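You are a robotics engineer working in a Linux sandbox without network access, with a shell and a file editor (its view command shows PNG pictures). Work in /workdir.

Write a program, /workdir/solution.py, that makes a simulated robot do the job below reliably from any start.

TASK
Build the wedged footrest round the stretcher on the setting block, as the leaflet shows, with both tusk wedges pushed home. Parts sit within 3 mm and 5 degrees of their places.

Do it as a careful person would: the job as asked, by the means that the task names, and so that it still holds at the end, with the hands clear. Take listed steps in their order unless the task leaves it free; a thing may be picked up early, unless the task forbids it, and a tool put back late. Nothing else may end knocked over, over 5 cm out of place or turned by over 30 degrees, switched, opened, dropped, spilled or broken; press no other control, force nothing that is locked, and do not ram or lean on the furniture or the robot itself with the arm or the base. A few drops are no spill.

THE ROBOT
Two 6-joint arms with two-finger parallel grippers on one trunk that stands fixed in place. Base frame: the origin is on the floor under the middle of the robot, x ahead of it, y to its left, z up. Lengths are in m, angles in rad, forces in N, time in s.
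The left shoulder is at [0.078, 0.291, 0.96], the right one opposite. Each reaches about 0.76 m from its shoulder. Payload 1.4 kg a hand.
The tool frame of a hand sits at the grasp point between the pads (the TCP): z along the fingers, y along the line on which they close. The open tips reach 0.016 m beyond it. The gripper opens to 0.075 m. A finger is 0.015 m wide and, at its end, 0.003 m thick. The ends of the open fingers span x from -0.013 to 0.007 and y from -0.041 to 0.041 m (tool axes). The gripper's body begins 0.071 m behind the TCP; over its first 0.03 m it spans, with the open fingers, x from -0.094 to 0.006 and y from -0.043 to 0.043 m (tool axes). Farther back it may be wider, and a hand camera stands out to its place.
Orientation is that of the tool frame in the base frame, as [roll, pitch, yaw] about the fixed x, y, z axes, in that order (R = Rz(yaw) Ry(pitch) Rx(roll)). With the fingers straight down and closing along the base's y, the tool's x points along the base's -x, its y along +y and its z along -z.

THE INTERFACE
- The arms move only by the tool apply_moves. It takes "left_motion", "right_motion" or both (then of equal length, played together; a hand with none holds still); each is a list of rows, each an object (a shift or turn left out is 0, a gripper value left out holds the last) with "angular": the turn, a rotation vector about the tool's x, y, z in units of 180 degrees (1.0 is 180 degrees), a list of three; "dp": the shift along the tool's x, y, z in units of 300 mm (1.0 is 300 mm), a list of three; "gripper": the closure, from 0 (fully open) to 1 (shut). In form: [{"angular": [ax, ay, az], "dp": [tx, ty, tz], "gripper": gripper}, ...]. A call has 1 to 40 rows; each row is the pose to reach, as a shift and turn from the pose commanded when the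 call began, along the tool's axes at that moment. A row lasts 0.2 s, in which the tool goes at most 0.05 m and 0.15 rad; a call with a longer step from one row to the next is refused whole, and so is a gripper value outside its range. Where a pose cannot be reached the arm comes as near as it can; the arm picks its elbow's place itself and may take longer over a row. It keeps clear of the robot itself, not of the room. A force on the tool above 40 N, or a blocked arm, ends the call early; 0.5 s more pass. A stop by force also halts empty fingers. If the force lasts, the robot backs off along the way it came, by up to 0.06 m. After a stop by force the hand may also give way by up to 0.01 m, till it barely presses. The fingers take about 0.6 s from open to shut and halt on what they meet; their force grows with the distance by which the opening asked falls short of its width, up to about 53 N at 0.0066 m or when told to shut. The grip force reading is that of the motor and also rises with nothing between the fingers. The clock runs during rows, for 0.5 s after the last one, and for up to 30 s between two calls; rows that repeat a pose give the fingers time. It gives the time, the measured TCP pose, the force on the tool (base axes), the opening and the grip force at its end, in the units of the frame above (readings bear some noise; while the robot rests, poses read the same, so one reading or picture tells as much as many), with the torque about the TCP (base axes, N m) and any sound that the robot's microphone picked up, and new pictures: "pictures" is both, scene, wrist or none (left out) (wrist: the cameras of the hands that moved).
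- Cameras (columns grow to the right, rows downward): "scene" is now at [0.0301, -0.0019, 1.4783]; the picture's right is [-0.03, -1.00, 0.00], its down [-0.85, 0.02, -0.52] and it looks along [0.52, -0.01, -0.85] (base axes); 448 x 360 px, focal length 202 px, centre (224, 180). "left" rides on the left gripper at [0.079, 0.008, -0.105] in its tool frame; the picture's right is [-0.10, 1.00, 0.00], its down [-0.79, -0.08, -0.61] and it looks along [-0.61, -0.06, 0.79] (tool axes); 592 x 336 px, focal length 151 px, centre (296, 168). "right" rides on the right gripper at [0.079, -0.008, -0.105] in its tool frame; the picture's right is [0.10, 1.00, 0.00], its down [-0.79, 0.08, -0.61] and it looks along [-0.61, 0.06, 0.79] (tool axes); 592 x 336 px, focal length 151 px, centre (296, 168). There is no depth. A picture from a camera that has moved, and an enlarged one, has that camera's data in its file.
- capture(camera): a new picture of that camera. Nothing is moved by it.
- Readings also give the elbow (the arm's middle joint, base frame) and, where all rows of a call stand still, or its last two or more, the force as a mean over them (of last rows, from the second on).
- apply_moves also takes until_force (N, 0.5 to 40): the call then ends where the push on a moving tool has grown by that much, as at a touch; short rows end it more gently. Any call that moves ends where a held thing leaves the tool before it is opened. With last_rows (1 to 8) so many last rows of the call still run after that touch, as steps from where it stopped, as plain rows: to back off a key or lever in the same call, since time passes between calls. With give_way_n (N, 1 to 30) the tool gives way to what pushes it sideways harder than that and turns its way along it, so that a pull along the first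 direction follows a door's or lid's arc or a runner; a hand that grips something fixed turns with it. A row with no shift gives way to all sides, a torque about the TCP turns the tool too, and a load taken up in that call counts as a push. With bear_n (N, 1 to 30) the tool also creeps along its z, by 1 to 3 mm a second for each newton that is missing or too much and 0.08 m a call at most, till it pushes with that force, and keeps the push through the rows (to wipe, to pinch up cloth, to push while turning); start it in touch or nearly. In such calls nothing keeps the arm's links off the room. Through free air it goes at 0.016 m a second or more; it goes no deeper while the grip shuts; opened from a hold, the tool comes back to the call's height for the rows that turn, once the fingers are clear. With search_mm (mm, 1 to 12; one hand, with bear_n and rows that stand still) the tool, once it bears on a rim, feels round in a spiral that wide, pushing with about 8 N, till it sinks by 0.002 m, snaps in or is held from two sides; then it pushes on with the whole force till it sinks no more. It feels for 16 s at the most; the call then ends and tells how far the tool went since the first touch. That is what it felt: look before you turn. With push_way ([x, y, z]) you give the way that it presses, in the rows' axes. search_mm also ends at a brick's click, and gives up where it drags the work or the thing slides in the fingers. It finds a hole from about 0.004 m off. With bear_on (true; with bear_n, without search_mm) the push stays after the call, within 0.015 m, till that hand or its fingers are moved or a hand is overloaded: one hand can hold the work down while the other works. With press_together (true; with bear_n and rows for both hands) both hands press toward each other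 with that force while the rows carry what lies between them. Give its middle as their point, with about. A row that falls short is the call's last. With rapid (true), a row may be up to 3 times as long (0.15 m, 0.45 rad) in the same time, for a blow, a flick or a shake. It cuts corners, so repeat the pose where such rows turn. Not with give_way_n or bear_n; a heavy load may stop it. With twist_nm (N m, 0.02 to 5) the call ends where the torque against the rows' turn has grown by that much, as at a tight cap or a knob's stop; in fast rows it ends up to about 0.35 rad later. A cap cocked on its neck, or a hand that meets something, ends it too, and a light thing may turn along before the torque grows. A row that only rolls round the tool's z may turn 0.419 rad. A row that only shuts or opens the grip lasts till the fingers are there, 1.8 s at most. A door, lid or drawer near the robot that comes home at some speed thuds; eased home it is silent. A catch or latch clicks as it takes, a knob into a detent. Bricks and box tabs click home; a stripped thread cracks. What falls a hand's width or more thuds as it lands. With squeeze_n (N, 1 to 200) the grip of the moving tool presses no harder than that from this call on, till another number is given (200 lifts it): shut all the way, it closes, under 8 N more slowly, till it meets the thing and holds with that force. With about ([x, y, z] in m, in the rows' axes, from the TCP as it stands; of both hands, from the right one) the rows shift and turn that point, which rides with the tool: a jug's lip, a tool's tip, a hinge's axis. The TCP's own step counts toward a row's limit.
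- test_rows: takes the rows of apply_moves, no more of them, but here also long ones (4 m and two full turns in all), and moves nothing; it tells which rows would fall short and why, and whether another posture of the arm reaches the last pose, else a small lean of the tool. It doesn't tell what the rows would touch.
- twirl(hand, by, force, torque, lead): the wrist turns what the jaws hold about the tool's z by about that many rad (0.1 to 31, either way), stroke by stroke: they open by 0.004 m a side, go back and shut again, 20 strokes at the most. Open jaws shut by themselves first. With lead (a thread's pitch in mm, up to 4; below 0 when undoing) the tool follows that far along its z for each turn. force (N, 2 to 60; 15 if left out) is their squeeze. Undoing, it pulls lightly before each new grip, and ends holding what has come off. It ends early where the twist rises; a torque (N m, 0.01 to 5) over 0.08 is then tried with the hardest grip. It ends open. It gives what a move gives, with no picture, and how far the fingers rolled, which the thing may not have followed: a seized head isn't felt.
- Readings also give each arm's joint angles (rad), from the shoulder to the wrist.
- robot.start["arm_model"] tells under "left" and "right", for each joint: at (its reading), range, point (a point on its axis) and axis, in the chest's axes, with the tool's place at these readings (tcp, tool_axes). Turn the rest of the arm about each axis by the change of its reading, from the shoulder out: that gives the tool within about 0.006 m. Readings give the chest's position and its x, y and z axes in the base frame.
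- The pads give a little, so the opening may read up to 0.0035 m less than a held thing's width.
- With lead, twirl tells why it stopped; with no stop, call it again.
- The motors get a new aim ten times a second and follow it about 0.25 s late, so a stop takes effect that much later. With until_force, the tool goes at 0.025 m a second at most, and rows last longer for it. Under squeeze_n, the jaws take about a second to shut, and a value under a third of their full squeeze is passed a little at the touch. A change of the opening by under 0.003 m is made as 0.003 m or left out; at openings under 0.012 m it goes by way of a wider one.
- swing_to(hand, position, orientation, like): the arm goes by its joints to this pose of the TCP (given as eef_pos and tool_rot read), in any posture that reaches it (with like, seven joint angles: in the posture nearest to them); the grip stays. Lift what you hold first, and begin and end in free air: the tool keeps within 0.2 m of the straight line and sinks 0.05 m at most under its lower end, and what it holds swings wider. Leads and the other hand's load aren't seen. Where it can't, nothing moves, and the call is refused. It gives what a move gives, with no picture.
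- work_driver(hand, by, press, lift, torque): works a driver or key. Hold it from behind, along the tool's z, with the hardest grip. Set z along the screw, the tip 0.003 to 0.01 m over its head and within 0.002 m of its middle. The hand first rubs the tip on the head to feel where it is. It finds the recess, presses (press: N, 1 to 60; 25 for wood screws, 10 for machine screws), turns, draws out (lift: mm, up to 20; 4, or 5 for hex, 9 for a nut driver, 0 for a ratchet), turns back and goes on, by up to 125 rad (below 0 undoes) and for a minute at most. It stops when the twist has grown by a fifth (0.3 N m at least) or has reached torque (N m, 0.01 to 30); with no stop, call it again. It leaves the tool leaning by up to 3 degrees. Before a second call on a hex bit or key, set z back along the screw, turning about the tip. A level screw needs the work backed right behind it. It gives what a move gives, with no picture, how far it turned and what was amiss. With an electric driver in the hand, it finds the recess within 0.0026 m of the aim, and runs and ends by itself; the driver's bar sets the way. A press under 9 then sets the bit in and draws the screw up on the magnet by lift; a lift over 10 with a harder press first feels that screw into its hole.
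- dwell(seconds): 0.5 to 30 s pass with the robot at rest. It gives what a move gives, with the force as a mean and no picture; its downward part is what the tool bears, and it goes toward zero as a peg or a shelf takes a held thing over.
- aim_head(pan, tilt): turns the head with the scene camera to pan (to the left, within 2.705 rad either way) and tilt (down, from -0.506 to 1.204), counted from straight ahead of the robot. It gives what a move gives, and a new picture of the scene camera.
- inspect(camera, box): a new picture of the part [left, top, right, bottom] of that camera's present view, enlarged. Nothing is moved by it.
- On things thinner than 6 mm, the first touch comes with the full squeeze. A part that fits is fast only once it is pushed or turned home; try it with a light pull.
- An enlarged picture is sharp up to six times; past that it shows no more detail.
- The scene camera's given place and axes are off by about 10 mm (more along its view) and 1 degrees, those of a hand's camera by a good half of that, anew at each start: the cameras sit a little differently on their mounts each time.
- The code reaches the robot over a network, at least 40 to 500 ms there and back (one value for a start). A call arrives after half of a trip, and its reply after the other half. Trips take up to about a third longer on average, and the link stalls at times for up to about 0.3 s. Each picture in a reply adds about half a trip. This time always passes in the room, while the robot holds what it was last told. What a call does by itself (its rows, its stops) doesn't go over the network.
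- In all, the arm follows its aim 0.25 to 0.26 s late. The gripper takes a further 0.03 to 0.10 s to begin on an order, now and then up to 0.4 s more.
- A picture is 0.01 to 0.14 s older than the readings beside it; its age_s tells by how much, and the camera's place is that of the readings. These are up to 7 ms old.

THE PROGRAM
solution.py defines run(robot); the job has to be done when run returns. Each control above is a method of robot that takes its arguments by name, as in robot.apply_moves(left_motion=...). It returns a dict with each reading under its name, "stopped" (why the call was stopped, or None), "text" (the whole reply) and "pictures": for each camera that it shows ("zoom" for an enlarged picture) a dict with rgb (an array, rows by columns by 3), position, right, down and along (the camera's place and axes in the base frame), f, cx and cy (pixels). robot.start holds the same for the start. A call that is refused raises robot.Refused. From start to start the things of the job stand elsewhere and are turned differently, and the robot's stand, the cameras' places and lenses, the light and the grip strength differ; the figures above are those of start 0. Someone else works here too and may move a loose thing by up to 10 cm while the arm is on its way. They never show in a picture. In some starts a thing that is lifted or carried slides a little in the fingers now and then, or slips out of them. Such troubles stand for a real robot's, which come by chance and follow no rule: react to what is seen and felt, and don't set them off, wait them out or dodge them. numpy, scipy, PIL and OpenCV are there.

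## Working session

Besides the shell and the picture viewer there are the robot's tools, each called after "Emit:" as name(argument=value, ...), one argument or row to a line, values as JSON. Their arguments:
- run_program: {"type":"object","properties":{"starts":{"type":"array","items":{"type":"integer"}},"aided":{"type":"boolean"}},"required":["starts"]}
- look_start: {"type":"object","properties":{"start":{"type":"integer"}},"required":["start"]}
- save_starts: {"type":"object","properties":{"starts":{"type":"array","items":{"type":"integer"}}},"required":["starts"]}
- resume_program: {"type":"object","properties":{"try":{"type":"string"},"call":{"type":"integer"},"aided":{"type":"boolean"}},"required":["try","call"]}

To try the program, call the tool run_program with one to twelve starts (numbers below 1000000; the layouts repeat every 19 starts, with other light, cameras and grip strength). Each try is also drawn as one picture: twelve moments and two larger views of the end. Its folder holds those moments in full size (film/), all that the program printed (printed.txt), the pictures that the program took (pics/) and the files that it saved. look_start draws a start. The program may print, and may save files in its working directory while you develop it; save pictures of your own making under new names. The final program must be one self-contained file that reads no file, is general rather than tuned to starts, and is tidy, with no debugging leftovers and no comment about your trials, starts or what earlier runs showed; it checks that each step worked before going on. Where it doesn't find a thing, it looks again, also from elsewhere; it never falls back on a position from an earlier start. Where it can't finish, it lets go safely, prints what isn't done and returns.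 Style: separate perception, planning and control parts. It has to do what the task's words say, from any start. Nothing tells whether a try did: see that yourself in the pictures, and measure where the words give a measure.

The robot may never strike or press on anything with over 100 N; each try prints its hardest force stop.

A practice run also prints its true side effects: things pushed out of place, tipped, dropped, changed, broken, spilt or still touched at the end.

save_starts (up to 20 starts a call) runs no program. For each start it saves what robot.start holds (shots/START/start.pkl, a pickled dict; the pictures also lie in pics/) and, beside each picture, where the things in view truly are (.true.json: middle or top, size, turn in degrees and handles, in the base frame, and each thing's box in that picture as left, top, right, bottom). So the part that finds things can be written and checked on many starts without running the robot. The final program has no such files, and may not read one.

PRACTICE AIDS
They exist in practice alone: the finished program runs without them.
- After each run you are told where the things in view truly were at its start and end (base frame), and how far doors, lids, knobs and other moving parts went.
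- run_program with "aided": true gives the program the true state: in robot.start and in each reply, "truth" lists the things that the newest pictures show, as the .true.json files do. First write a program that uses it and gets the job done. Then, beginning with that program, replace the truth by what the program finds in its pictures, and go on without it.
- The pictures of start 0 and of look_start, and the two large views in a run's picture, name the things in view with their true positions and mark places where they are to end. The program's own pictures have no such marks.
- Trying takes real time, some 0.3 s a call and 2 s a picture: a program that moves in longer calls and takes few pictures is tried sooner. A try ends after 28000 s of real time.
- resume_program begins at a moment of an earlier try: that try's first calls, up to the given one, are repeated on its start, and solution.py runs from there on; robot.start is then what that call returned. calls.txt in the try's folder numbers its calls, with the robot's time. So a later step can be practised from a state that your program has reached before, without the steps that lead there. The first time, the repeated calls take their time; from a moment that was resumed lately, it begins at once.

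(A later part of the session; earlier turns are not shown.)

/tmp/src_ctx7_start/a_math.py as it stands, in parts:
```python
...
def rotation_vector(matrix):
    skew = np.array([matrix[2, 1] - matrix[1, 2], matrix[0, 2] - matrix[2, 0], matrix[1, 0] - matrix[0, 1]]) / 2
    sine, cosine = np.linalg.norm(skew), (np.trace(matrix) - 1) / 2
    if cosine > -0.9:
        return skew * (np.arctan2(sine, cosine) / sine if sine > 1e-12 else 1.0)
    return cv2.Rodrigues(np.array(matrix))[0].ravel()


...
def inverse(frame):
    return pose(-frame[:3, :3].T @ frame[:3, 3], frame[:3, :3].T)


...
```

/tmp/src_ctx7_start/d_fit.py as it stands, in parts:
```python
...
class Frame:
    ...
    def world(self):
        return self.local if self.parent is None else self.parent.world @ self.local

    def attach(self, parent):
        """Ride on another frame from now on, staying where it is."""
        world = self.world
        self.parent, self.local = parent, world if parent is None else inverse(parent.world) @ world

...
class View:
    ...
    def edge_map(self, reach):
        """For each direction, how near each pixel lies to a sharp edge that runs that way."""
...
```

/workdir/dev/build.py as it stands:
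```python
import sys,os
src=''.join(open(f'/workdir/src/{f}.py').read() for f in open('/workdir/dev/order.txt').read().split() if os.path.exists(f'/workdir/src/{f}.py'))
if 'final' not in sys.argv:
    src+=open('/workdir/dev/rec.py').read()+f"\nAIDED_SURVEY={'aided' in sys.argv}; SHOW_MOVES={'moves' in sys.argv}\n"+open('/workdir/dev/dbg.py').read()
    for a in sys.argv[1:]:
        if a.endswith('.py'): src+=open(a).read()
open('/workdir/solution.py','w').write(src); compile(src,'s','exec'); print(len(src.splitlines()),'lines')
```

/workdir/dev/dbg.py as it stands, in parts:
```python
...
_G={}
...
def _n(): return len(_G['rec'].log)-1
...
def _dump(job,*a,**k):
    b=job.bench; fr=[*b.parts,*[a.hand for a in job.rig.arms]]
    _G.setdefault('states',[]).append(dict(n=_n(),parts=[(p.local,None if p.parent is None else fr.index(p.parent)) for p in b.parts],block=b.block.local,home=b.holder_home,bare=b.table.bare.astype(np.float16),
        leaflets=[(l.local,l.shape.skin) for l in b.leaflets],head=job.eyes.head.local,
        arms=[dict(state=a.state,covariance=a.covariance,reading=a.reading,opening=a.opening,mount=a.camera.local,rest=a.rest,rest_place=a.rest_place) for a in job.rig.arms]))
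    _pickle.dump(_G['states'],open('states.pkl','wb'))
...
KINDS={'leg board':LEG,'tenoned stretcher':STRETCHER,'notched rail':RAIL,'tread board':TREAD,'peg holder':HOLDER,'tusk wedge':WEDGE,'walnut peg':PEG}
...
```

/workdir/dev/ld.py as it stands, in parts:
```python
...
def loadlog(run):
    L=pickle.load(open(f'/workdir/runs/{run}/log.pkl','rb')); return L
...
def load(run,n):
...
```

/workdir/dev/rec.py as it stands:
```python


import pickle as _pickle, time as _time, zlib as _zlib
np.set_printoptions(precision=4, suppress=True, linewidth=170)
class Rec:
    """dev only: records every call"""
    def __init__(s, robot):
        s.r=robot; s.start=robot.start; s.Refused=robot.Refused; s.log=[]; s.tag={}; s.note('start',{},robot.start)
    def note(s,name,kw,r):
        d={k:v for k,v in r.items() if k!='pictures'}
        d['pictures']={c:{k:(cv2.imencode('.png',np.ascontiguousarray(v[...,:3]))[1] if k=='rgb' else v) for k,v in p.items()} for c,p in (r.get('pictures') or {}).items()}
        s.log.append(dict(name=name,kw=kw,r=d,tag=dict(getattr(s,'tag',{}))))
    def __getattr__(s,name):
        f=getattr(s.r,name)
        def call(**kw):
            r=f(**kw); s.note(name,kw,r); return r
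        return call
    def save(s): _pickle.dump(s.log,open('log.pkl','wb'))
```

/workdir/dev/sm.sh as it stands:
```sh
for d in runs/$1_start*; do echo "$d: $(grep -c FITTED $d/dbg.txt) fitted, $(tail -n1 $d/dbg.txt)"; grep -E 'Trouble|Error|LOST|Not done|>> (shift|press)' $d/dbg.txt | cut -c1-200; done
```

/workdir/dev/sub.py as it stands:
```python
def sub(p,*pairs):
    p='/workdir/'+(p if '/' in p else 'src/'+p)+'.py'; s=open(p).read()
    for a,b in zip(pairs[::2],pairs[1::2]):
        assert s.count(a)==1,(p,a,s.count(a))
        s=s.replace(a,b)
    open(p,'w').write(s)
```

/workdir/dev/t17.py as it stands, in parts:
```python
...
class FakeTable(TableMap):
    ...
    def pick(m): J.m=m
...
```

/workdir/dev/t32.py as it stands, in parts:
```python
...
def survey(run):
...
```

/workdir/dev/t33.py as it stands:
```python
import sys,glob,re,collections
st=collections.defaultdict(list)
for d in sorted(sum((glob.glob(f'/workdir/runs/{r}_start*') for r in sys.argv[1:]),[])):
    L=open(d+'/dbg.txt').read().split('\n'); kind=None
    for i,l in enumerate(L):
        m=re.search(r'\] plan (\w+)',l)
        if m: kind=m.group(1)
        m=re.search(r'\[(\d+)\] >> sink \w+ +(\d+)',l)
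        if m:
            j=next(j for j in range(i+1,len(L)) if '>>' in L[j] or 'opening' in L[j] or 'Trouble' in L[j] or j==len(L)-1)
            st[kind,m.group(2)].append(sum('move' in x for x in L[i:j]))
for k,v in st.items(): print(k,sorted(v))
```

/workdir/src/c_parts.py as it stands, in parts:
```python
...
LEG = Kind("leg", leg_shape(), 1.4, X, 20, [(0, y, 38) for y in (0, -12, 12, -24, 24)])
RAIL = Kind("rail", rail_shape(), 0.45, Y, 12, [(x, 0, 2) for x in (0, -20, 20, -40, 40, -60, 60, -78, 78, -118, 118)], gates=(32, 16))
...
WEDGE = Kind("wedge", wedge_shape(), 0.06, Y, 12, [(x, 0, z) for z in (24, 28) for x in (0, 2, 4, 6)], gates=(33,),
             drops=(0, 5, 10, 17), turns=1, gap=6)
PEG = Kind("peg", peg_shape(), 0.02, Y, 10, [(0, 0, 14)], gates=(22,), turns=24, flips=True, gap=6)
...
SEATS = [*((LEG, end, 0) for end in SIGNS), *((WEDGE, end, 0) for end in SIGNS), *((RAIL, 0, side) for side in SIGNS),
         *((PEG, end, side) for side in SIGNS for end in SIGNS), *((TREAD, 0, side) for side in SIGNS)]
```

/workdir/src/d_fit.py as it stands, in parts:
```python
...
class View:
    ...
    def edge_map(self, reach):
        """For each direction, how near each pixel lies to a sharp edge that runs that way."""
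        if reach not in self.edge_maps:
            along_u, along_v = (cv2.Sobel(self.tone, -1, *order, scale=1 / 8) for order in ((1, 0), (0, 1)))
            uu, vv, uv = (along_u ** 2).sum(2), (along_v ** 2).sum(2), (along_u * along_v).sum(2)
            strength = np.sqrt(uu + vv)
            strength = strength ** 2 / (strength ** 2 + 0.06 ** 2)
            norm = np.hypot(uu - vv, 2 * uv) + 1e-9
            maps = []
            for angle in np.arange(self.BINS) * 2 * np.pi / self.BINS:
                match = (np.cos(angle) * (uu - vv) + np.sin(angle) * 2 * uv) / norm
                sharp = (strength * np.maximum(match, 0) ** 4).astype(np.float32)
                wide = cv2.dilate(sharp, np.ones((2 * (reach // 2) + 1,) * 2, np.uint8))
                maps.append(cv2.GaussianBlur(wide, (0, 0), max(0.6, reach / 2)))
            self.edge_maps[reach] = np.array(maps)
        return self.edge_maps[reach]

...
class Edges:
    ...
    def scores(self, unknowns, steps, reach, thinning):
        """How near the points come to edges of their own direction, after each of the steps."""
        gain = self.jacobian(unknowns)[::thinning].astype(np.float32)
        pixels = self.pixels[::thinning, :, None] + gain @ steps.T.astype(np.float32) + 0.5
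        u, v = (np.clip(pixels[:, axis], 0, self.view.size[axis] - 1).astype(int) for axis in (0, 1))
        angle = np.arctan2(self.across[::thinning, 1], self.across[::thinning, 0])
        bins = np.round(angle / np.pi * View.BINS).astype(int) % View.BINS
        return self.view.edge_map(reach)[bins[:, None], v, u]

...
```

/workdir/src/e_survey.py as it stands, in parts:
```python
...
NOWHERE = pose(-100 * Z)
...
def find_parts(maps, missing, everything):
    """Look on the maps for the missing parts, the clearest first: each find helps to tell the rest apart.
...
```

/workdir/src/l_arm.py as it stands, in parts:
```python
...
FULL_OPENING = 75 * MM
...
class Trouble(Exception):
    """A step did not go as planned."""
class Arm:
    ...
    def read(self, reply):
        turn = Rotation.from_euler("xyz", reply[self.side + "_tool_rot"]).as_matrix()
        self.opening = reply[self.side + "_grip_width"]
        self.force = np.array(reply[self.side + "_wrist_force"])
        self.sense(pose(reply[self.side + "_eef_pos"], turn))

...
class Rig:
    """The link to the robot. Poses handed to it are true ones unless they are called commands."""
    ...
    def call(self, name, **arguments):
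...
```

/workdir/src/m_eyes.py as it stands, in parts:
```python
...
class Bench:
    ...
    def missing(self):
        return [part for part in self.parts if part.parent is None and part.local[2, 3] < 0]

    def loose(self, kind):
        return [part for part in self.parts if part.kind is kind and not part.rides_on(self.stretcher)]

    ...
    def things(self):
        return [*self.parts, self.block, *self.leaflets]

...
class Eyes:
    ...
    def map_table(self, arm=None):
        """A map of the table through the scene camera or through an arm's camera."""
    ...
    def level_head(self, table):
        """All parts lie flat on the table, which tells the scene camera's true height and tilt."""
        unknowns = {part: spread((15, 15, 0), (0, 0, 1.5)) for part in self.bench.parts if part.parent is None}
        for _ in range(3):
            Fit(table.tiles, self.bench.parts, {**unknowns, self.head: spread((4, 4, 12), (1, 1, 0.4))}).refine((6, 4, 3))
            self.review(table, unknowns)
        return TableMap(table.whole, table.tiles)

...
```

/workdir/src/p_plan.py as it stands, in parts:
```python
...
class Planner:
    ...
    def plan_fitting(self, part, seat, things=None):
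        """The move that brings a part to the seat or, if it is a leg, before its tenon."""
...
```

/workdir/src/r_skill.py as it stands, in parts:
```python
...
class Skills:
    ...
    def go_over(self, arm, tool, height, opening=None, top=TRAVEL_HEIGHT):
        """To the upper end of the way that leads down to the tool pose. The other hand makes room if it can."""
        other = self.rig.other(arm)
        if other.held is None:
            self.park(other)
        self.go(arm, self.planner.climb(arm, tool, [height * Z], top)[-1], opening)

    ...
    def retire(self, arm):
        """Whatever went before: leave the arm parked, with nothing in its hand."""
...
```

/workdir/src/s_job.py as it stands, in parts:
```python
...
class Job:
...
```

Emit:
run_program(
  starts=[95,97,99,101,102,103,104,105,108,110,112,113],
  aided=true,
)

```text
start 95: the simulator could not run this start; take another

start 97: the simulator could not run this start; take another

start 99: the program did not end by itself; ended at 11 s after 15 calls; force stops 0; side effects: none; picture: runs/025_start99/film.png
truly, at the start (base frame, m): leg board middle [0.439, 0.296, 0.8], turned -100.0 degrees; tusk wedge middle [0.399, 0.211, 0.777], turned -99.0 degrees; notched rail middle [0.437, -0.225, 0.756], turned 165.0 degrees; tread board middle [0.421, 0.393, 0.749], turned -8.0 degrees; leg board middle [0.605, -0.113, 0.8], turned -61.0 degrees; tusk wedge middle [0.364, -0.01, 0.777], turned -99.0 degrees; notched rail middle [0.463, -0.335, 0.756], turned -173.0 degrees; tread board middle [0.437, 0.497, 0.749], turned 179.0 degrees; walnut peg middle [0.392, 0.168, 0.766], turned -99.0 degrees; walnut peg middle [0.385, 0.125, 0.766], turned -99.0 degrees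; walnut peg middle [0.378, 0.081, 0.766], turned -99.0 degrees; walnut peg middle [0.371, 0.038, 0.766], turned -99.0 degrees; peg holder middle [0.382, 0.103, 0.749], turned -99.0 degrees; tenoned stretcher middle [0.501, 0.1, 0.799], turned -90.0 degrees
truly, at the end (base frame, m): leg board middle [0.439, 0.296, 0.8], turned -100.0 degrees; tusk wedge middle [0.399, 0.211, 0.777], turned -99.0 degrees; notched rail middle [0.437, -0.225, 0.756], turned 165.0 degrees; tread board middle [0.421, 0.393, 0.749], turned -8.0 degrees; leg board middle [0.605, -0.113, 0.8], turned -61.0 degrees; tusk wedge middle [0.364, -0.01, 0.777], turned -99.0 degrees; notched rail middle [0.463, -0.335, 0.756], turned -173.0 degrees; tread board middle [0.437, 0.497, 0.749], turned 179.0 degrees; walnut peg middle [0.392, 0.168, 0.766], turned -99.0 degrees; walnut peg middle [0.385, 0.125, 0.766], turned -99.0 degrees; walnut peg middle [0.378, 0.081, 0.766], turned -99.0 degrees; walnut peg middle [0.371, 0.038, 0.766], turned -99.0 degrees; star knob middle [0.396, -0.46, 0.752], turned 90.0 degrees; seat slat middle [0.449, -0.533, 0.75], turned 1.0 degrees; seat slat middle [0.446, -0.604, 0.75], turned 0.0 degrees; star knob middle [0.476, -0.46, 0.752], turned 90.0 degrees

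start 101: the simulator could not run this start; take another

start 102: the program ran to its end; ended at 954 s after 505 calls; force stops 0; side effects: none; picture: runs/025_start102/film.png
truly, at the start (base frame, m): leg board middle [0.452, 0.23, 0.8], turned -98.0 degrees; tusk wedge middle [0.382, -0.004, 0.777], turned -101.0 degrees; notched rail middle [0.446, -0.275, 0.756], turned 0.0 degrees; tread board middle [0.416, 0.344, 0.749], turned 20.0 degrees; leg board middle [0.555, -0.211, 0.8], turned -98.0 degrees; tusk wedge middle [0.338, -0.223, 0.777], turned -101.0 degrees; notched rail middle [0.519, -0.409, 0.756], turned 47.0 degrees; tread board middle [0.528, 0.112, 0.749], turned 5.0 degrees; walnut peg middle [0.374, -0.046, 0.766], turned -101.0 degrees; walnut peg middle [0.365, -0.089, 0.766], turned -101.0 degrees; walnut peg middle [0.357, -0.132, 0.766], turned -101.0 degrees; walnut peg middle [0.348, -0.175, 0.766], turned -101.0 degrees; star knob middle [0.396, -0.56, 0.752], turned 90.0 degrees; star knob middle [0.476, -0.56, 0.752], turned 90.0 degrees; tenoned stretcher middle [0.501, 0.0, 0.799], turned -90.0 degrees; seat slat middle [0.449, -0.633, 0.75], turned 1.0 degrees
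truly, at the end (base frame, m): leg board middle [0.5, 0.1, 0.8], turned -89.0 degrees; tusk wedge middle [0.5, 0.118, 0.805], turned 91.0 degrees; notched rail middle [0.449, -0.001, 0.844], turned 91.0 degrees; tread board middle [0.536, 0.0, 0.869], turned -89.0 degrees; leg board middle [0.502, -0.1, 0.8], turned -89.0 degrees; tusk wedge middle [0.503, -0.118, 0.805], turned -89.0 degrees; notched rail middle [0.553, 0.0, 0.844], turned 91.0 degrees; tread board middle [0.466, -0.001, 0.869], turned -89.0 degrees; walnut peg middle [0.538, -0.1, 0.858], turned -123.0 degrees; walnut peg middle [0.535, 0.1, 0.858], turned -121.0 degrees; walnut peg middle [0.467, -0.101, 0.858], turned -146.0 degrees; walnut peg middle [0.465, 0.099, 0.858], turned -145.0 degrees; star knob middle [0.397, -0.566, 0.752], turned 90.0 degrees; seat slat middle [0.449, -0.633, 0.75], turned 1.0 degrees; star knob middle [0.476, -0.56, 0.752], turned 90.0 degrees; seat slat middle [0.446, -0.704, 0.75], turned 0.0 degrees

start 103: the program ran to its end; ended at 817 s after 471 calls; force stops 0; side effects: none; picture: runs/025_start103/film.png
truly, at the start (base frame, m): leg board middle [0.443, 0.186, 0.8], turned -100.0 degrees; tusk wedge middle [0.324, 0.057, 0.777], turned -88.0 degrees; notched rail middle [0.418, -0.244, 0.756], turned 9.0 degrees; tread board middle [0.423, 0.255, 0.749], turned 0.0 degrees; leg board middle [0.466, -0.184, 0.8], turned -91.0 degrees; tusk wedge middle [0.333, -0.166, 0.777], turned -88.0 degrees; notched rail middle [0.626, -0.427, 0.756], turned 86.0 degrees; tread board middle [0.414, 0.345, 0.749], turned -5.0 degrees; walnut peg middle [0.325, 0.014, 0.766], turned -88.0 degrees; walnut peg middle [0.327, -0.03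, 0.766], turned -88.0 degrees; walnut peg middle [0.329, -0.074, 0.766], turned -88.0 degrees; walnut peg middle [0.331, -0.118, 0.766], turned -88.0 degrees; peg holder middle [0.328, -0.052, 0.749], turned -88.0 degrees; tenoned stretcher middle [0.501, 0.0, 0.799], turned -90.0 degrees
truly, at the end (base frame, m): leg board middle [0.501, 0.1, 0.8], turned -90.0 degrees; tusk wedge middle [0.502, 0.118, 0.805], turned 90.0 degrees; notched rail middle [0.553, 0.0, 0.844], turned 90.0 degrees; tread board middle [0.536, 0.001, 0.869], turned -90.0 degrees; leg board middle [0.5, -0.099, 0.8], turned -90.0 degrees; tusk wedge middle [0.501, -0.117, 0.805], turned -90.0 degrees; notched rail middle [0.449, 0.001, 0.844], turned -90.0 degrees; tread board middle [0.466, 0.0, 0.869], turned -90.0 degrees; walnut peg middle [0.536, 0.1, 0.858], turned -124.0 degrees; walnut peg middle [0.535, -0.099, 0.858], turned -56.0 degrees; walnut peg middle [0.466, -0.099, 0.858], turned 170.0 degrees; walnut peg middle [0.466, 0.1, 0.858], turned -86.0 degrees; star knob middle [0.396, -0.56, 0.752], turned 90.0 degrees; seat slat middle [0.449, -0.633, 0.75], turned 1.0 degrees; star knob middle [0.476, -0.56, 0.752], turned 90.0 degrees; seat slat middle [0.446, -0.704, 0.75], turned 0.0 degrees

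start 104: the simulator could not run this start; take another

start 105: the simulator could not run this start; take another

start 108: the program ran to its end; ended at 887 s after 520 calls; force stops 0; side effects: none; picture: runs/025_start108/film.png
truly, at the start (base frame, m): leg board middle [0.423, 0.247, 0.8], turned -76.0 degrees; tusk wedge middle [0.335, 0.138, 0.777], turned -70.0 degrees; notched rail middle [0.415, -0.243, 0.756], turned -8.0 degrees; tread board middle [0.446, 0.322, 0.749], turned 0.0 degrees; leg board middle [0.555, -0.164, 0.8], turned -74.0 degrees; tusk wedge middle [0.412, -0.073, 0.777], turned -70.0 degrees; notched rail middle [0.495, -0.322, 0.756], turned 180.0 degrees; tread board middle [0.453, 0.441, 0.749], turned -9.0 degrees; walnut peg middle [0.349, 0.097, 0.766], turned -70.0 degrees; walnut peg middle [0.365, 0.056, 0.766], turned -70.0 degrees; walnut peg middle [0.38, 0.014, 0.766], turned -70.0 degrees; walnut peg middle [0.395, -0.027, 0.766], turned -70.0 degrees; peg holder middle [0.372, 0.035, 0.749], turned -70.0 degrees; tenoned stretcher middle [0.501, 0.05, 0.799], turned -90.0 degrees
truly, at the end (base frame, m): leg board middle [0.501, 0.151, 0.8], turned -90.0 degrees; tusk wedge middle [0.502, -0.067, 0.805], turned -90.0 degrees; notched rail middle [0.449, 0.051, 0.844], turned 90.0 degrees; tread board middle [0.466, 0.051, 0.869], turned -90.0 degrees; leg board middle [0.501, -0.049, 0.8], turned -90.0 degrees; tusk wedge middle [0.501, 0.169, 0.805], turned 90.0 degrees; notched rail middle [0.553, 0.051, 0.844], turned -90.0 degrees; tread board middle [0.536, 0.051, 0.869], turned -90.0 degrees; walnut peg middle [0.466, -0.049, 0.858], turned -101.0 degrees; walnut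 peg middle [0.536, 0.151, 0.858], turned -79.0 degrees; walnut peg middle [0.536, -0.049, 0.858], turned -33.0 degrees; walnut peg middle [0.466, 0.151, 0.858], turned -146.0 degrees; star knob middle [0.396, -0.51, 0.752], turned 90.0 degrees; seat slat middle [0.449, -0.583, 0.75], turned 1.0 degrees; seat slat middle [0.446, -0.654, 0.75], turned 0.0 degrees; star knob middle [0.476, -0.51, 0.752], turned 90.0 degrees

start 110: the program ran to its end; ended at 840 s after 441 calls; force stops 0; side effects: none; picture: runs/025_start110/film.png
truly, at the start (base frame, m): leg board middle [0.519, 0.177, 0.8], turned -89.0 degrees; tusk wedge middle [0.332, 0.007, 0.777], turned -91.0 degrees; notched rail middle [0.35, -0.447, 0.756], turned -18.0 degrees; tread board middle [0.381, 0.265, 0.749], turned -175.0 degrees; leg board middle [0.464, -0.257, 0.8], turned -84.0 degrees; tusk wedge middle [0.328, -0.217, 0.777], turned -91.0 degrees; notched rail middle [0.431, -0.331, 0.756], turned -12.0 degrees; tread board middle [0.436, 0.366, 0.749], turned -5.0 degrees; walnut peg middle [0.331, -0.036, 0.766], turned -91.0 degrees; walnut peg middle [0.331, -0.08, 0.766], turned -91.0 degrees; walnut peg middle [0.33, -0.124, 0.766], turned -91.0 degrees; walnut peg middle [0.329, -0.168, 0.766], turned -91.0 degrees; peg holder middle [0.33, -0.102, 0.749], turned -91.0 degrees; tenoned stretcher middle [0.451, -0.05, 0.799], turned -90.0 degrees
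truly, at the end (base frame, m): leg board middle [0.452, 0.05, 0.8], turned -90.0 degrees; tusk wedge middle [0.452, 0.068, 0.805], turned 90.0 degrees; notched rail middle [0.503, -0.05, 0.844], turned 90.0 degrees; tread board middle [0.417, -0.05, 0.869], turned 89.0 degrees; leg board middle [0.451, -0.15, 0.8], turned -90.0 degrees; tusk wedge middle [0.45, -0.168, 0.805], turned -90.0 degrees; notched rail middle [0.4, -0.05, 0.844], turned 90.0 degrees; tread board middle [0.486, -0.051, 0.869], turned -90.0 degrees; walnut peg middle [0.417, 0.05, 0.858], turned -34.0 degrees; walnut peg middle [0.486, -0.15, 0.858], turned -79.0 degrees; walnut peg middle [0.487, 0.05, 0.858], turned -124.0 degrees; walnut peg middle [0.416, -0.15, 0.858], turned 168.0 degrees; star knob middle [0.346, -0.61, 0.752], turned 90.0 degrees; star knob middle [0.426, -0.61, 0.752], turned 90.0 degrees; seat slat middle [0.399, -0.683, 0.75], turned 1.0 degrees; seat slat middle [0.396, -0.754, 0.75], turned 0.0 degrees

start 112: the simulator could not run this start; take another

start 113: the program ran to its end; ended at 725 s after 419 calls; force stops 0; side effects: none; picture: runs/025_start113/film.png
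truly, at the start (base frame, m): leg board middle [0.513, 0.176, 0.8], turned -95.0 degrees; tusk wedge middle [0.216, -0.008, 0.777], turned -87.0 degrees; notched rail middle [0.382, -0.307, 0.756], turned 6.0 degrees; tread board middle [0.398, 0.266, 0.749], turned 3.0 degrees; leg board middle [0.466, -0.206, 0.8], turned -54.0 degrees; tusk wedge middle [0.227, -0.232, 0.777], turned -87.0 degrees; notched rail middle [0.329, -0.364, 0.756], turned 176.0 degrees; tread board middle [0.322, 0.363, 0.749], turned 175.0 degrees; walnut peg middle [0.218, -0.051, 0.766], turned -87.0 degrees; walnut peg middle [0.22, -0.095, 0.766], turned -87.0 degrees; walnut peg middle [0.223, -0.139, 0.766], turned -87.0 degrees; walnut peg middle [0.225, -0.183, 0.766], turned -87.0 degrees; peg holder middle [0.221, -0.117, 0.749], turned -87.0 degrees; tenoned stretcher middle [0.401, 0.0, 0.799], turned -90.0 degrees; leaflet middle [0.647, -0.217, 0.873], turned -89.0 degrees
truly, at the end (base frame, m): leg board middle [0.402, 0.1, 0.8], turned -90.0 degrees; tusk wedge middle [0.402, 0.118, 0.805], turned 90.0 degrees; notched rail middle [0.349, 0.0, 0.844], turned 90.0 degrees; tread board middle [0.437, -0.001, 0.869], turned -90.0 degrees; leg board middle [0.401, -0.1, 0.8], turned -90.0 degrees; tusk wedge middle [0.401, -0.118, 0.805], turned -90.0 degrees; notched rail middle [0.453, 0.0, 0.844], turned -90.0 degrees; tread board middle [0.367, -0.001, 0.869], turned 90.0 degrees; walnut peg middle [0.367, 0.1, 0.858], turned -92.0 degrees; walnut peg middle [0.437, 0.1, 0.858], turned -40.0 degrees; walnut peg middle [0.436, -0.1, 0.858], turned -146.0 degrees; walnut peg middle [0.366, -0.1, 0.858], turned -148.0 degrees; star knob middle [0.296, -0.56,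 0.752], turned 90.0 degrees; seat slat middle [0.349, -0.633, 0.75], turned 1.0 degrees; star knob middle [0.376, -0.56, 0.752], turned 90.0 degrees; seat slat middle [0.346, -0.704, 0.75], turned 0.0 degrees
```

```bash
cd /workdir && bash dev/sm.sh 025; python3 dev/t33.py 025
```

```text
runs/025_start101: 0 fitted, [15] map None
runs/025_start102: 11 fitted, END 505 1715
[25] >> shift leg 
[47] >> shift tread 
runs/025_start103: 11 fitted, END 471 1574
Trouble: stopped in row 4 (left hand): the held thing left the tool; the commanded pose is now the measured one
runs/025_start104: 0 fitted, [15] map None
runs/025_start105: 0 fitted, [15] map None
runs/025_start108: 11 fitted, END 520 1672
[25] >> shift peg holder 
[183] >> shift wedge 
runs/025_start110: 11 fitted, END 441 1551
runs/025_start112: 0 fitted, [15] map None
runs/025_start113: 11 fitted, END 419 1438
runs/025_start95: 0 fitted, [15] map None
runs/025_start97: 0 fitted, [15] map None
runs/025_start99: 0 fitted, [15] map None
('wedge', '33') [3, 3, 4, 4, 4, 4, 5, 7, 9, 10]
('rail', '32') [3, 4, 5, 5, 5, 5, 5, 6, 8, 10]
('rail', '16') [3, 3, 4, 5, 5, 6, 6, 9, 9, 11]
('peg', '22') [4, 4, 5, 5, 5, 5, 5, 6, 6, 6, 6, 6, 6, 6, 7, 7, 8, 8, 9, 10]
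('tread', '18') [4, 4, 6, 6, 6, 7, 8, 8, 9, 13]
('wedge', '13') [7]
```

```bash
cd /workdir && dmesg 2>/dev/null | tail -5; free -m; cat > /tmp/a.py <<'E'
import resource
rss=lambda:resource.getrusage(resource.RUSAGE_SELF).ru_maxrss//1024
print(rss())
exec(open('/workdir/dev/t32.py').read().split("if __name__")[0])
print('import',rss())
L=loadlog('024_start60'); print('log',rss())
J=survey('024_start60'); b=J.bench; print('map',rss())
find_parts([b.table],b.missing(),b.things()); print('find',rss())
J.eyes.level_head(b.table); print('level',rss())
E
python3 /tmp/a.py; grep -n -B12 -A30 "left the tool" runs/025_start103/dbg.txt | grep -v "  move" | cut -c1-230
```

```text
               total        used        free      shared  buff/cache   available
Mem:            3984         349        3274          13         592        3635
Swap:              0           0           0
10
import 94
log 94
map 151
find 444
level 452
318-[393] look l hand[ 0.   0.   0.1 -0.  -0.   0. ] str:0.97/191 peg:0.99/119 leg:0.99/203 rai:1.00/346 leg:0.97/479 rai:0.94/239 peg:1.00/8 peg:1.00/9 peg:1.00/8 peg:1.00/47 wed:0.97/76 wed:1.00/11 |   (3.6s)
319-[393] FITTED peg -1 -1 [ 0.1 -0.1  0.2] 0.5 1401s 
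320-[393] plan tread [423. 248. 749.] ('left', array([-45.,   0.,   9.]), 'tilt', 40, 'yaw', -1, -91, 'lean', 0, 1, 'drop', 0) (0.4s)
321-[395] look l hand[-0.3 -0.7 -0.3 -0.1  0.  -0.1] str:0.99/70 leg:1.00/6 rai:0.99/109 tre:1.00/140 leg:0.97/147 rai:0.97/32 tre:1.00/96 peg:1.00/6 wed:1.00/29 |   (1.2s)
323-[397] look l hand[-1.3 -0.6 -0.3 -0.   0.  -0.1] str:1.00/37 leg:0.85/28 rai:1.00/7 tre:0.97/139 leg:0.98/70 rai:1.00/10 tre:0.97/187 wed:1.00/11 wed:1.00/2 |   (1.1s)
326-[400] opening 0 [0.0577]
328:Trouble: stopped in row 4 (left hand): the held thing left the tool; the commanded pose is now the measured one
329-[402] >> take_stock
330-[402] >> retire left
331-[403] opening 0 [0.0]
334-[407] >> retire right
335-[416] map None
336-[416] found s(500,-8,-91) p(325,-58,-88) t(415,339,174) t(418,253,179)
337-[416] plan tread [418. 253. 749.] ('left', array([45., -0.,  9.]), 'tilt', 40, 'yaw', -1, -91, 'lean', 0, 1, 'drop', 0) (0.4s)
338-[418] look l hand[ 0.5  0.6 -0.2 -0.1 -0.   0.1] str:0.95/69 leg:1.00/6 rai:0.98/108 tre:0.95/140 leg:0.95/141 rai:0.89/25 tre:1.00/96 peg:1.00/6 wed:1.00/27 |   (0.9s)
340-[420] look l hand[-0.1 -0.1  0.2 -0.  -0.   0. ] str:0.97/40 leg:0.79/28 rai:1.00/13 tre:0.99/152 leg:0.93/71 rai:0.71/10 tre:0.99/185 wed:1.00/9 wed:1.00/1 |   (1.0s)
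343-[423] opening 0 [0.0574]
346-[426] look l hand[-0.1 -0.2  0.2 -0.1 -0.1 -0.1] str:0.95/21 leg:0.96/27 rai:0.91/84 tre:0.97/35 leg:0.82/84 rai:0.94/71 tre:0.93/189 peg:1.00/6 peg:1.00/7 peg:1.00/9 wed:0.62/6 |   (1.6s)
347-[428] look l hand[ 0.8  0.6  0.5  0.  -0.2 -0. ] str:1.00/5 peg:0.99/66 rai:0.97/80 leg:0.97/200 rai:0.98/43 tre:0.95/152 peg:0.87/8 peg:0.86/11 wed:1.00/30 | tre[ 1.5 -0.1  2.   0.1  3.4 -0.2]  (1.8s)
349-[429] >> sink left  18  
351-[432] look l hand[-0.3 -0.6  0.1  0.  -0.  -0. ] str:1.00/76 peg:0.94/43 leg:0.97/106 rai:0.98/295 leg:0.97/282 rai:0.98/92 tre:0.98/336 peg:1.00/7 peg:1.00/28 wed:1.00/58 wed:1.00/9 |   (2.1s)
357-[438] opening 0.0654 [0.0655]
```

```bash
cd /workdir && python3 - <<'E'
exec(open('dev/sub.py').read())
sub('d_fit','''            self.edge_maps[reach] = np.array(maps)
''','''            self.edge_maps[reach] = np.uint8(255 * np.array(maps))
''','return self.view.edge_map(reach)[bins[:, None], v, u]','return self.view.edge_map(reach)[bins[:, None], v, u] / np.float32(255)')
E
python3 dev/build.py moves; python3 /tmp/a.py; python3 - <<'E'
import pickle
L=pickle.load(open('/workdir/runs/025_start103/log.pkl','rb'))
for i in range(400,404):
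    r=L[i]['r']; print(i,L[i]['name'],len(L[i]['kw'].get('left_motion',[])),r['clock'],r['left_eef_pos'],r['left_grip_width'],r.get('sound'),r['text'][:300].replace('\n',' | '))
E
grep -n "" runs/025_start103/dbg.txt | sed -n 326,334p | cut -c1-200
```

```text
2360 lines
10
import 94
log 94
map 151
find 248
level 254
400 apply_moves 2 692.1 [0.3812, 0.2563, 0.7527] 0.0577 None clock: 692.1 | left_eef_pos: [0.3812, 0.2563, 0.7527] | left_tool_rot: [3.091, 0.689, -3.135] | left_wrist_force: [0.2, 0.2, 0.4] | left_mean force: [0.37, -0.04, 0.01] | left_wrist_torque: [-0.05, 0.02, -0.02] | left_grip_width: 0.0577 | left_grasp_force: 54.3 | left_joint angles: [0.208, 0.396, 0.0, 2.632, -0.555
401 apply_moves 8 694.5 [0.3787, 0.2569, 0.7807] 0.0577 None clock: 694.5 | left_eef_pos: [0.3787, 0.2569, 0.7807] | left_tool_rot: [3.085, 0.681, -3.14] | left_wrist_force: [-0.4, 0.6, -1.1] | left_wrist_torque: [0.0, 0.06, -0.03] | left_grip_width: 0.0577 | left_grasp_force: 54.0 | left_joint angles: [0.208, 0.248, 0.0, 2.621, -0.389, 1.758, 0.166] | left_elbow: [0.1431, 0
402 apply_moves 8 695.9 [0.3869, 0.2562, 0.8447] 0.0 None clock: 695.9 | left_eef_pos: [0.3869, 0.2562, 0.8447] | left_tool_rot: [3.098, 0.714, -3.131] | left_wrist_force: [-1.8, -0.2, -0.7] | left_wrist_torque: [-0.03, -0.07, 0.03] | left_grip_width: 0.0 | left_grasp_force: 33.7 | left_joint angles: [0.202, 0.003, 0.0, 2.536, -0.094, 1.752, 0.164] | left_elbow: [0.0811, 
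403 apply_moves 2 697.1 [0.3868, 0.256, 0.8448] 0.0 None clock: 697.1 | left_eef_pos: [0.3868, 0.256, 0.8448] | left_tool_rot: [3.098, 0.714, -3.131] | left_wrist_force: [-0.6, 0.0, -0.8] | left_mean force: [-0.1, -0.1, 0.36] | left_wrist_torque: [-0.01, 0.04, 0.01] | left_grip_width: 0.0 | left_grasp_force: 33.8 | left_joint angles: [0.204, 0.003, 0.0, 2.536, -0.094, 1.
326:[400] opening 0 [0.0577]
327:[401]   move l err[-2.8  0.5 -2.4  0.3  0.5 -0.1] lag[ 1.7 -0.3  1.4 -0.2 -0.3  0. ]
328:Trouble: stopped in row 4 (left hand): the held thing left the tool; the commanded pose is now the measured one
329:[402] >> take_stock
330:[402] >> retire left
331:[403] opening 0 [0.0]
332:[404]   move l err[-0.7  0.6 -2.7  0.1  0.3  0.1] lag[ 0.4 -0.3  1.6 -0.1 -0.2 -0. ]
333:[405]   move l err[-0.3 -0.2 -1.7  0.1  0.3 -0. ] lag[ 0.6 -0.2  2.6 -0.2 -0.4 -0. ]
334:[407] >> retire right
```

```bash
cd /workdir && cat > dev/inj.py <<'E'

_G['drop']=None
_play=Rig.play
def _play2(self,commands,opening=None,**o):
    arm=next(iter(commands)); d=_G['drop']
    if d and arm.held and opening is None and len(commands)==1:
        way=list(commands[arm]); k=d(arm,way)
        if k is not None:
            _G['drop']=None; print(f'[{_n()}] INJECT drop',arm.held.name,'row',k,'of',len(way),np.round(arm.held.world[:3,3]*1e3))
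            way=(way+[way[-1]]*3)[:k+3][-40:]; steps=inverse(arm.command)@np.array(way); g=float(np.clip(1-(arm.opening+0.005)/FULL_OPENING,0,1))
            rows=[{"dp":(s[:3,3]/0.3).tolist(),"angular":(rotation_vector(s[:3,:3])/np.pi).tolist(),**({'gripper':g} if i>=k else {})} for i,s in enumerate(steps)]
            self.call('apply_moves',**{arm.side+'_motion':rows}); arm.command=way[-1]
            _play(self,{arm:[arm.command]*2},0)
            raise Trouble('injected: the held thing left the tool')
    return _play(self,commands,opening,**o)
Rig.play=_play2
def _dropper(mode,rng):
    """lift: at a height over the start; carry: in the travel; hover: over the seat"""
    h=rng.uniform(0.035,0.08); st={}
    def d(arm,way):
        z0=st.setdefault('z',arm.command[2,3]); W=np.array(way)[:,:3,3]; lateral=np.linalg.norm(W[-1,:2]-arm.command[:2,3])
        if mode=='lift': return int(np.argmax(W[:,2]>z0+h)) if W[:,2].max()>z0+h else (0 if lateral>0.04 and arm.command[2,3]>z0+0.03 else None)
        if lateral>0.04 and arm.command[2,3]>z0+0.03:
            st['far']=True
            return int(rng.integers(1,min(len(way),36))) if mode=='carry' else None
        return len(way)-1 if st.get('far') else None
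    return d
E
cat > dev/x6.py <<'E'
def _exp(self):
    b,P,S=self.bench,self.planner,self.skills; rng=np.random.default_rng(int(abs(self.rig.robot.start['left_eef_pos'][0])*1e4))
    for kind in (WEDGE,PEG,RAIL,LEG):
        for mode in ('lift','carry'):
            c=[p for p in b.loose(kind) if p.world[2,3]>0]
            moves=[m for m in (P.plan_fitting(p,s) for p in c for s in SEATS if s[0] is kind) if m]
            if not moves: continue
            m=min(moves,key=lambda m:m.cost); _G['drop']=_dropper(mode,rng)
            try:
                S.pick(m); S.go_over(m.arm,m.goal@m.grip,0.09,top=0.96)
            except Trouble as t: print('Trouble',t)
            _G['drop']=None
            if m.arm.held and m.arm.opening<0.004: m.part.attach(None); m.part.local=NOWHERE; m.arm.held=None
            try: S.retire(m.arm)
            except Trouble as t: print('Trouble',t)
    self.eyes.map_table(); _dump(self)
    print([(t['name'],t['centre'],t['yaw'],t['tilt']) for t in self.rig.call('capture',camera='scene')['truth'] if t['name'] in KINDS])
Job.carry_on=_exp
E
python3 dev/build.py moves dev/inj.py dev/x6.py
```

```text
2405 lines
```

Emit:
run_program(
  starts=[95,99,105,108],
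  aided=true,
)

```text
start 95: the program ran to its end; ended at 307 s after 146 calls; force stops 0; side effects: none; picture: runs/026_start95/film.png
truly, at the start (base frame, m): leg board middle [0.512, 0.18, 0.8], turned -86.0 degrees; tusk wedge middle [0.395, 0.027, 0.777], turned -81.0 degrees; notched rail middle [0.507, -0.302, 0.756], turned 4.0 degrees; tread board middle [0.503, 0.277, 0.749], turned -5.0 degrees; leg board middle [0.6, -0.232, 0.8], turned -74.0 degrees; tusk wedge middle [0.43, -0.194, 0.777], turned -81.0 degrees; notched rail middle [0.499, -0.423, 0.756], turned 148.0 degrees; tread board middle [0.491, 0.414, 0.749], turned -4.0 degrees; walnut peg middle [0.401, -0.015, 0.766], turned -81.0 degrees; walnut peg middle [0.409, -0.059, 0.766], turned -81.0 degrees; walnut peg middle [0.416, -0.102, 0.766], turned -81.0 degrees; walnut peg middle [0.423, -0.145, 0.766], turned -81.0 degrees; peg holder middle [0.412, -0.08, 0.749], turned -81.0 degrees; tenoned stretcher middle [0.551, 0.0, 0.799], turned -90.0 degrees
truly, at the end (base frame, m): leg board middle [0.514, 0.184, 0.8], turned -88.0 degrees; tusk wedge middle [0.493, 0.047, 0.748], turned -80.0 degrees; notched rail middle [0.528, -0.324, 0.746], turned -23.0 degrees; tread board middle [0.503, 0.277, 0.749], turned -5.0 degrees; leg board middle [0.558, -0.209, 0.75], turned -88.0 degrees; tusk wedge middle [0.573, -0.135, 0.748], turned 26.0 degrees; notched rail middle [0.498, -0.422, 0.756], turned 147.0 degrees; tread board middle [0.491, 0.414, 0.749], turned -4.0 degrees; walnut peg middle [0.399, -0.015, 0.766], turned -80.0 degrees; walnut peg middle [0.406, -0.058, 0.766], turned -80.0 degrees; walnut peg middle [0.414, -0.102, 0.766], turned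 -80.0 degrees; walnut peg middle [0.429, -0.14, 0.778], turned -78.0 degrees; star knob middle [0.446, -0.56, 0.752], turned 90.0 degrees; seat slat middle [0.499, -0.633, 0.75], turned 1.0 degrees; star knob middle [0.526, -0.56, 0.752], turned 90.0 degrees; seat slat middle [0.496, -0.704, 0.75], turned 0.0 degrees

start 99: the program ran to its end; ended at 279 s after 145 calls; force stops 0; side effects: none; picture: runs/026_start99/film.png
truly, at the start (base frame, m): leg board middle [0.439, 0.296, 0.8], turned -100.0 degrees; tusk wedge middle [0.399, 0.211, 0.777], turned -99.0 degrees; notched rail middle [0.437, -0.225, 0.756], turned 165.0 degrees; tread board middle [0.421, 0.393, 0.749], turned -8.0 degrees; leg board middle [0.605, -0.113, 0.8], turned -61.0 degrees; tusk wedge middle [0.364, -0.01, 0.777], turned -99.0 degrees; notched rail middle [0.463, -0.335, 0.756], turned -173.0 degrees; tread board middle [0.437, 0.497, 0.749], turned 179.0 degrees; walnut peg middle [0.392, 0.168, 0.766], turned -99.0 degrees; walnut peg middle [0.385, 0.125, 0.766], turned -99.0 degrees; walnut peg middle [0.378, 0.081, 0.766], turned -99.0 degrees; walnut peg middle [0.371, 0.038, 0.766], turned -99.0 degrees; peg holder middle [0.382, 0.103, 0.749], turned -99.0 degrees; tenoned stretcher middle [0.501, 0.1, 0.799], turned -90.0 degrees
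truly, at the end (base frame, m): leg board middle [0.421, 0.307, 0.8], turned -105.0 degrees; tusk wedge middle [0.39, 0.212, 0.781], turned -99.0 degrees; notched rail middle [0.459, -0.178, 0.756], turned -179.0 degrees; tread board middle [0.421, 0.393, 0.749], turned -8.0 degrees; leg board middle [0.568, -0.085, 0.8], turned -66.0 degrees; tusk wedge middle [0.424, 0.077, 0.755], turned 165.0 degrees; notched rail middle [0.464, -0.338, 0.756], turned -171.0 degrees; tread board middle [0.437, 0.497, 0.749], turned 179.0 degrees; walnut peg middle [0.391, 0.169, 0.766], turned -99.0 degrees; walnut peg middle [0.43, 0.237, 0.745], turned -176.0 degrees; walnut peg middle [0.363, 0.085, 0.763], turned -99.0 degrees; walnut peg middle [0.371, 0.039, 0.766], turned -99.0 degrees; star knob middle [0.396, -0.46, 0.752], turned 90.0 degrees; seat slat middle [0.449, -0.533, 0.75], turned 1.0 degrees; seat slat middle [0.446, -0.604, 0.75], turned 0.0 degrees; star knob middle [0.476, -0.46, 0.752], turned 90.0 degrees

start 105: the program ran to its end; ended at 263 s after 146 calls; force stops 0; side effects: none; picture: runs/026_start105/film.png
truly, at the start (base frame, m): leg board middle [0.445, 0.198, 0.8], turned -90.0 degrees; tusk wedge middle [0.384, 0.122, 0.777], turned -117.0 degrees; notched rail middle [0.35, -0.309, 0.756], turned -9.0 degrees; tread board middle [0.376, 0.279, 0.749], turned -2.0 degrees; leg board middle [0.496, -0.204, 0.8], turned -94.0 degrees; tusk wedge middle [0.281, -0.077, 0.777], turned -117.0 degrees; notched rail middle [0.527, -0.419, 0.756], turned 160.0 degrees; tread board middle [0.443, 0.405, 0.749], turned -11.0 degrees; walnut peg middle [0.364, 0.084, 0.766], turned -117.0 degrees; walnut peg middle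 [0.344, 0.045, 0.766], turned -117.0 degrees; walnut peg middle [0.324, 0.006, 0.766], turned -117.0 degrees; walnut peg middle [0.303, -0.034, 0.766], turned -117.0 degrees; peg holder middle [0.334, 0.025, 0.749], turned -117.0 degrees; tenoned stretcher middle [0.451, 0.0, 0.799], turned -90.0 degrees
truly, at the end (base frame, m): leg board middle [0.444, 0.198, 0.8], turned -90.0 degrees; tusk wedge middle [0.427, 0.089, 0.746], turned -69.0 degrees; notched rail middle [0.415, -0.247, 0.746], turned 3.0 degrees; tread board middle [0.376, 0.279, 0.749], turned -2.0 degrees; leg board middle [0.495, -0.197, 0.8], turned -94.0 degrees; tusk wedge middle [0.28, -0.077, 0.777], turned -117.0 degrees; notched rail middle [0.527, -0.415, 0.756], turned 156.0 degrees; tread board middle [0.443, 0.405, 0.749], turned -11.0 degrees; walnut peg middle [0.364, 0.084, 0.766], turned -106.0 degrees; walnut peg middle [0.343, 0.045, 0.766], turned -117.0 degrees; walnut peg middle [0.503, -0.111, 0.745], turned 157.0 degrees; walnut peg middle [0.303, -0.033, 0.766], turned -117.0 degrees; star knob middle [0.346, -0.56, 0.752], turned 90.0 degrees; seat slat middle [0.399, -0.633, 0.75], turned 1.0 degrees; star knob middle [0.426, -0.56, 0.752], turned 90.0 degrees; seat slat middle [0.396, -0.704, 0.75], turned 0.0 degrees

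start 108: the program ran to its end; ended at 265 s after 143 calls; force stops 0; side effects: none; picture: runs/026_start108/film.png
truly, at the start (base frame, m): leg board middle [0.423, 0.247, 0.8], turned -76.0 degrees; tusk wedge middle [0.335, 0.138, 0.777], turned -70.0 degrees; notched rail middle [0.415, -0.243, 0.756], turned -8.0 degrees; tread board middle [0.446, 0.322, 0.749], turned 0.0 degrees; leg board middle [0.555, -0.164, 0.8], turned -74.0 degrees; tusk wedge middle [0.412, -0.073, 0.777], turned -70.0 degrees; notched rail middle [0.495, -0.322, 0.756], turned 180.0 degrees; tread board middle [0.453, 0.441, 0.749], turned -9.0 degrees; walnut peg middle [0.349, 0.097, 0.766], turned -70.0 degrees; walnut peg middle [0.365, 0.056, 0.766], turned -70.0 degrees; walnut peg middle [0.38, 0.014, 0.766], turned -70.0 degrees; walnut peg middle [0.395, -0.027, 0.766], turned -70.0 degrees; peg holder middle [0.372, 0.035, 0.749], turned -70.0 degrees; tenoned stretcher middle [0.501, 0.05, 0.799], turned -90.0 degrees
truly, at the end (base frame, m): leg board middle [0.432, 0.251, 0.8], turned -77.0 degrees; tusk wedge middle [0.44, 0.194, 0.744], turned 66.0 degrees; notched rail middle [0.407, -0.04, 0.771], turned 76.0 degrees; tread board middle [0.446, 0.322, 0.749], turned 0.0 degrees; leg board middle [0.497, -0.225, 0.75], turned -138.0 degrees; tusk wedge middle [0.379, -0.043, 0.766], turned 46.0 degrees; notched rail middle [0.494, -0.321, 0.756], turned 179.0 degrees; tread board middle [0.453, 0.441, 0.749], turned -9.0 degrees; walnut peg middle [0.348, 0.097, 0.766], turned -70.0 degrees; walnut peg middle [0.363, 0.056, 0.766], turned -81.0 degrees; walnut peg middle [0.297, -0.071, 0.745], turned 143.0 degrees; walnut peg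 middle [0.375, -0.022, 0.763], turned -123.0 degrees; star knob middle [0.396, -0.51, 0.752], turned 90.0 degrees; seat slat middle [0.449, -0.583, 0.75], turned 1.0 degrees; seat slat middle [0.446, -0.654, 0.75], turned 0.0 degrees; star knob middle [0.476, -0.51, 0.752], turned 90.0 degrees
```

```bash
cd /workdir && for d in runs/026*; do grep -E "INJECT|Trouble|Error|^\[\(" $d/dbg.txt | grep -v injected | cut -c1-900; done; ls runs/026*/map*
```

```text
[35] INJECT drop wedge row 1 of 5 [277. -68. 814.]
[50] INJECT drop wedge row 14 of 30 [382. 131. 873.]
[63] INJECT drop peg row 0 of 6 [360.  93. 803.]
[80] INJECT drop peg row 9 of 11 [320.  15. 881.]
[91] INJECT drop rail row 0 of 7 [ 521. -408.  781.]
[107] INJECT drop rail row 6 of 20 [ 348. -301.  891.]
[119] INJECT drop leg row 0 of 5 [441. 208. 827.]
[133] INJECT drop leg row 1 of 6 [ 493. -195.  895.]
[('leg board', [0.444, 0.198, 0.8], -90.0, 0), ('tusk wedge', [0.427, 0.089, 0.746], -69.0, 90), ('notched rail', [0.415, -0.247, 0.746], 3.0, 90), ('tread board', [0.376, 0.279, 0.749], -2.0, 0), ('leg board', [0.495, -0.197, 0.8], -94.0, 0), ('tusk wedge', [0.28, -0.077, 0.777], -117.0, 0), ('notched rail', [0.527, -0.415, 0.756], 156.0, 0), ('tread board', [0.443, 0.405, 0.749], -11.0, 0), ('walnut peg', [0.364, 0.084, 0.766], -106.0, 0), ('walnut peg', [0.343, 0.045, 0.766], -117.0, 0), ('walnut peg', [0.503, -0.111, 0.745], 157.0, 90), ('walnut peg', [0.303, -0.033, 0.766], -117.0, 0)]
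[34] INJECT drop wedge row 1 of 5 [406. -62. 812.]
[48] INJECT drop wedge row 26 of 32 [328. 150. 873.]
[60] INJECT drop peg row 1 of 6 [358.  69. 802.]
[77] INJECT drop peg row 1 of 8 [373.  28. 884.]
[88] INJECT drop rail row 1 of 7 [ 493. -310.  782.]
[104] INJECT drop rail row 13 of 20 [ 412. -230.  896.]
[116] INJECT drop leg row 2 of 5 [415. 261. 827.]
[130] INJECT drop leg row 3 of 7 [ 552. -149.  901.]
[('leg board', [0.432, 0.251, 0.8], -77.0, 0), ('tusk wedge', [0.44, 0.194, 0.744], 66.0, 84), ('notched rail', [0.407, -0.04, 0.771], 76.0, 79), ('tread board', [0.446, 0.322, 0.749], 0.0, 0), ('leg board', [0.497, -0.225, 0.75], -138.0, 90), ('tusk wedge', [0.379, -0.043, 0.766], 46.0, 90), ('notched rail', [0.494, -0.321, 0.756], 179.0, 0), ('tread board', [0.453, 0.441, 0.749], -9.0, 0), ('walnut peg', [0.348, 0.097, 0.766], -70.0, 0), ('walnut peg', [0.363, 0.056, 0.766], -81.0, 0), ('walnut peg', [0.297, -0.071, 0.745], 143.0, 90), ('walnut peg', [0.375, -0.022, 0.763], -123.0, 90)]
[35] INJECT drop wedge row 1 of 5 [386.  32. 813.]
[50] INJECT drop wedge row 4 of 7 [ 424. -187.  875.]
[62] INJECT drop peg row 6 of 8 [402. -53. 766.]
[79] INJECT drop peg row 1 of 14 [ 416. -138.  884.]
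[91] INJECT drop rail row 0 of 7 [ 492. -419.  782.]
[107] INJECT drop rail row 3 of 18 [ 504. -295.  898.]
[119] INJECT drop leg row 1 of 5 [505. 187. 827.]
[133] INJECT drop leg row 5 of 7 [ 595. -224.  900.]
[('leg board', [0.514, 0.184, 0.8], -88.0, 0), ('tusk wedge', [0.493, 0.047, 0.748], -80.0, 90), ('notched rail', [0.528, -0.324, 0.746], -23.0, 90), ('tread board', [0.503, 0.277, 0.749], -5.0, 0), ('leg board', [0.558, -0.209, 0.75], -88.0, 90), ('tusk wedge', [0.573, -0.135, 0.748], 26.0, 90), ('notched rail', [0.498, -0.422, 0.756], 147.0, 0), ('tread board', [0.491, 0.414, 0.749], -4.0, 0), ('walnut peg', [0.399, -0.015, 0.766], -80.0, 0), ('walnut peg', [0.406, -0.058, 0.766], -80.0, 0), ('walnut peg', [0.414, -0.102, 0.766], -80.0, 0), ('walnut peg', [0.429, -0.14, 0.778], -78.0, 0)]
[34] INJECT drop wedge row 6 of 8 [388. 213. 777.]
[51] INJECT drop wedge row 16 of 37 [353. -10. 870.]
[64] INJECT drop peg row 2 of 6 [364.  85. 799.]
[79] INJECT drop peg row 12 of 17 [375. 128. 883.]
[90] INJECT drop rail row 0 of 7 [ 451. -335.  783.]
[106] INJECT drop rail row 4 of 22 [ 425. -225.  897.]
[118] INJECT drop leg row 0 of 5 [428. 298. 826.]
[132] INJECT drop leg row 2 of 8 [ 593. -112.  896.]
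[('leg board', [0.421, 0.307, 0.8], -105.0, 0), ('tusk wedge', [0.39, 0.212, 0.781], -99.0, 18), ('notched rail', [0.459, -0.178, 0.756], -179.0, 0), ('tread board', [0.421, 0.393, 0.749], -8.0, 0), ('leg board', [0.568, -0.085, 0.8], -66.0, 0), ('tusk wedge', [0.424, 0.077, 0.755], 165.0, 102), ('notched rail', [0.464, -0.338, 0.756], -171.0, 0), ('tread board', [0.437, 0.497, 0.749], 179.0, 0), ('walnut peg', [0.391, 0.169, 0.766], -99.0, 0), ('walnut peg', [0.43, 0.237, 0.745], -176.0, 90), ('walnut peg', [0.363, 0.085, 0.763], -99.0, 90), ('walnut peg', [0.371, 0.039, 0.766], -99.0, 0)]
runs/026_start105/map_0015.jpg
runs/026_start105/map_0145.jpg
runs/026_start108/map_0015.jpg
runs/026_start108/map_0142.jpg
runs/026_start95/map_0015.jpg
runs/026_start95/map_0145.jpg
runs/026_start99/map_0015.jpg
runs/026_start99/map_0144.jpg
```

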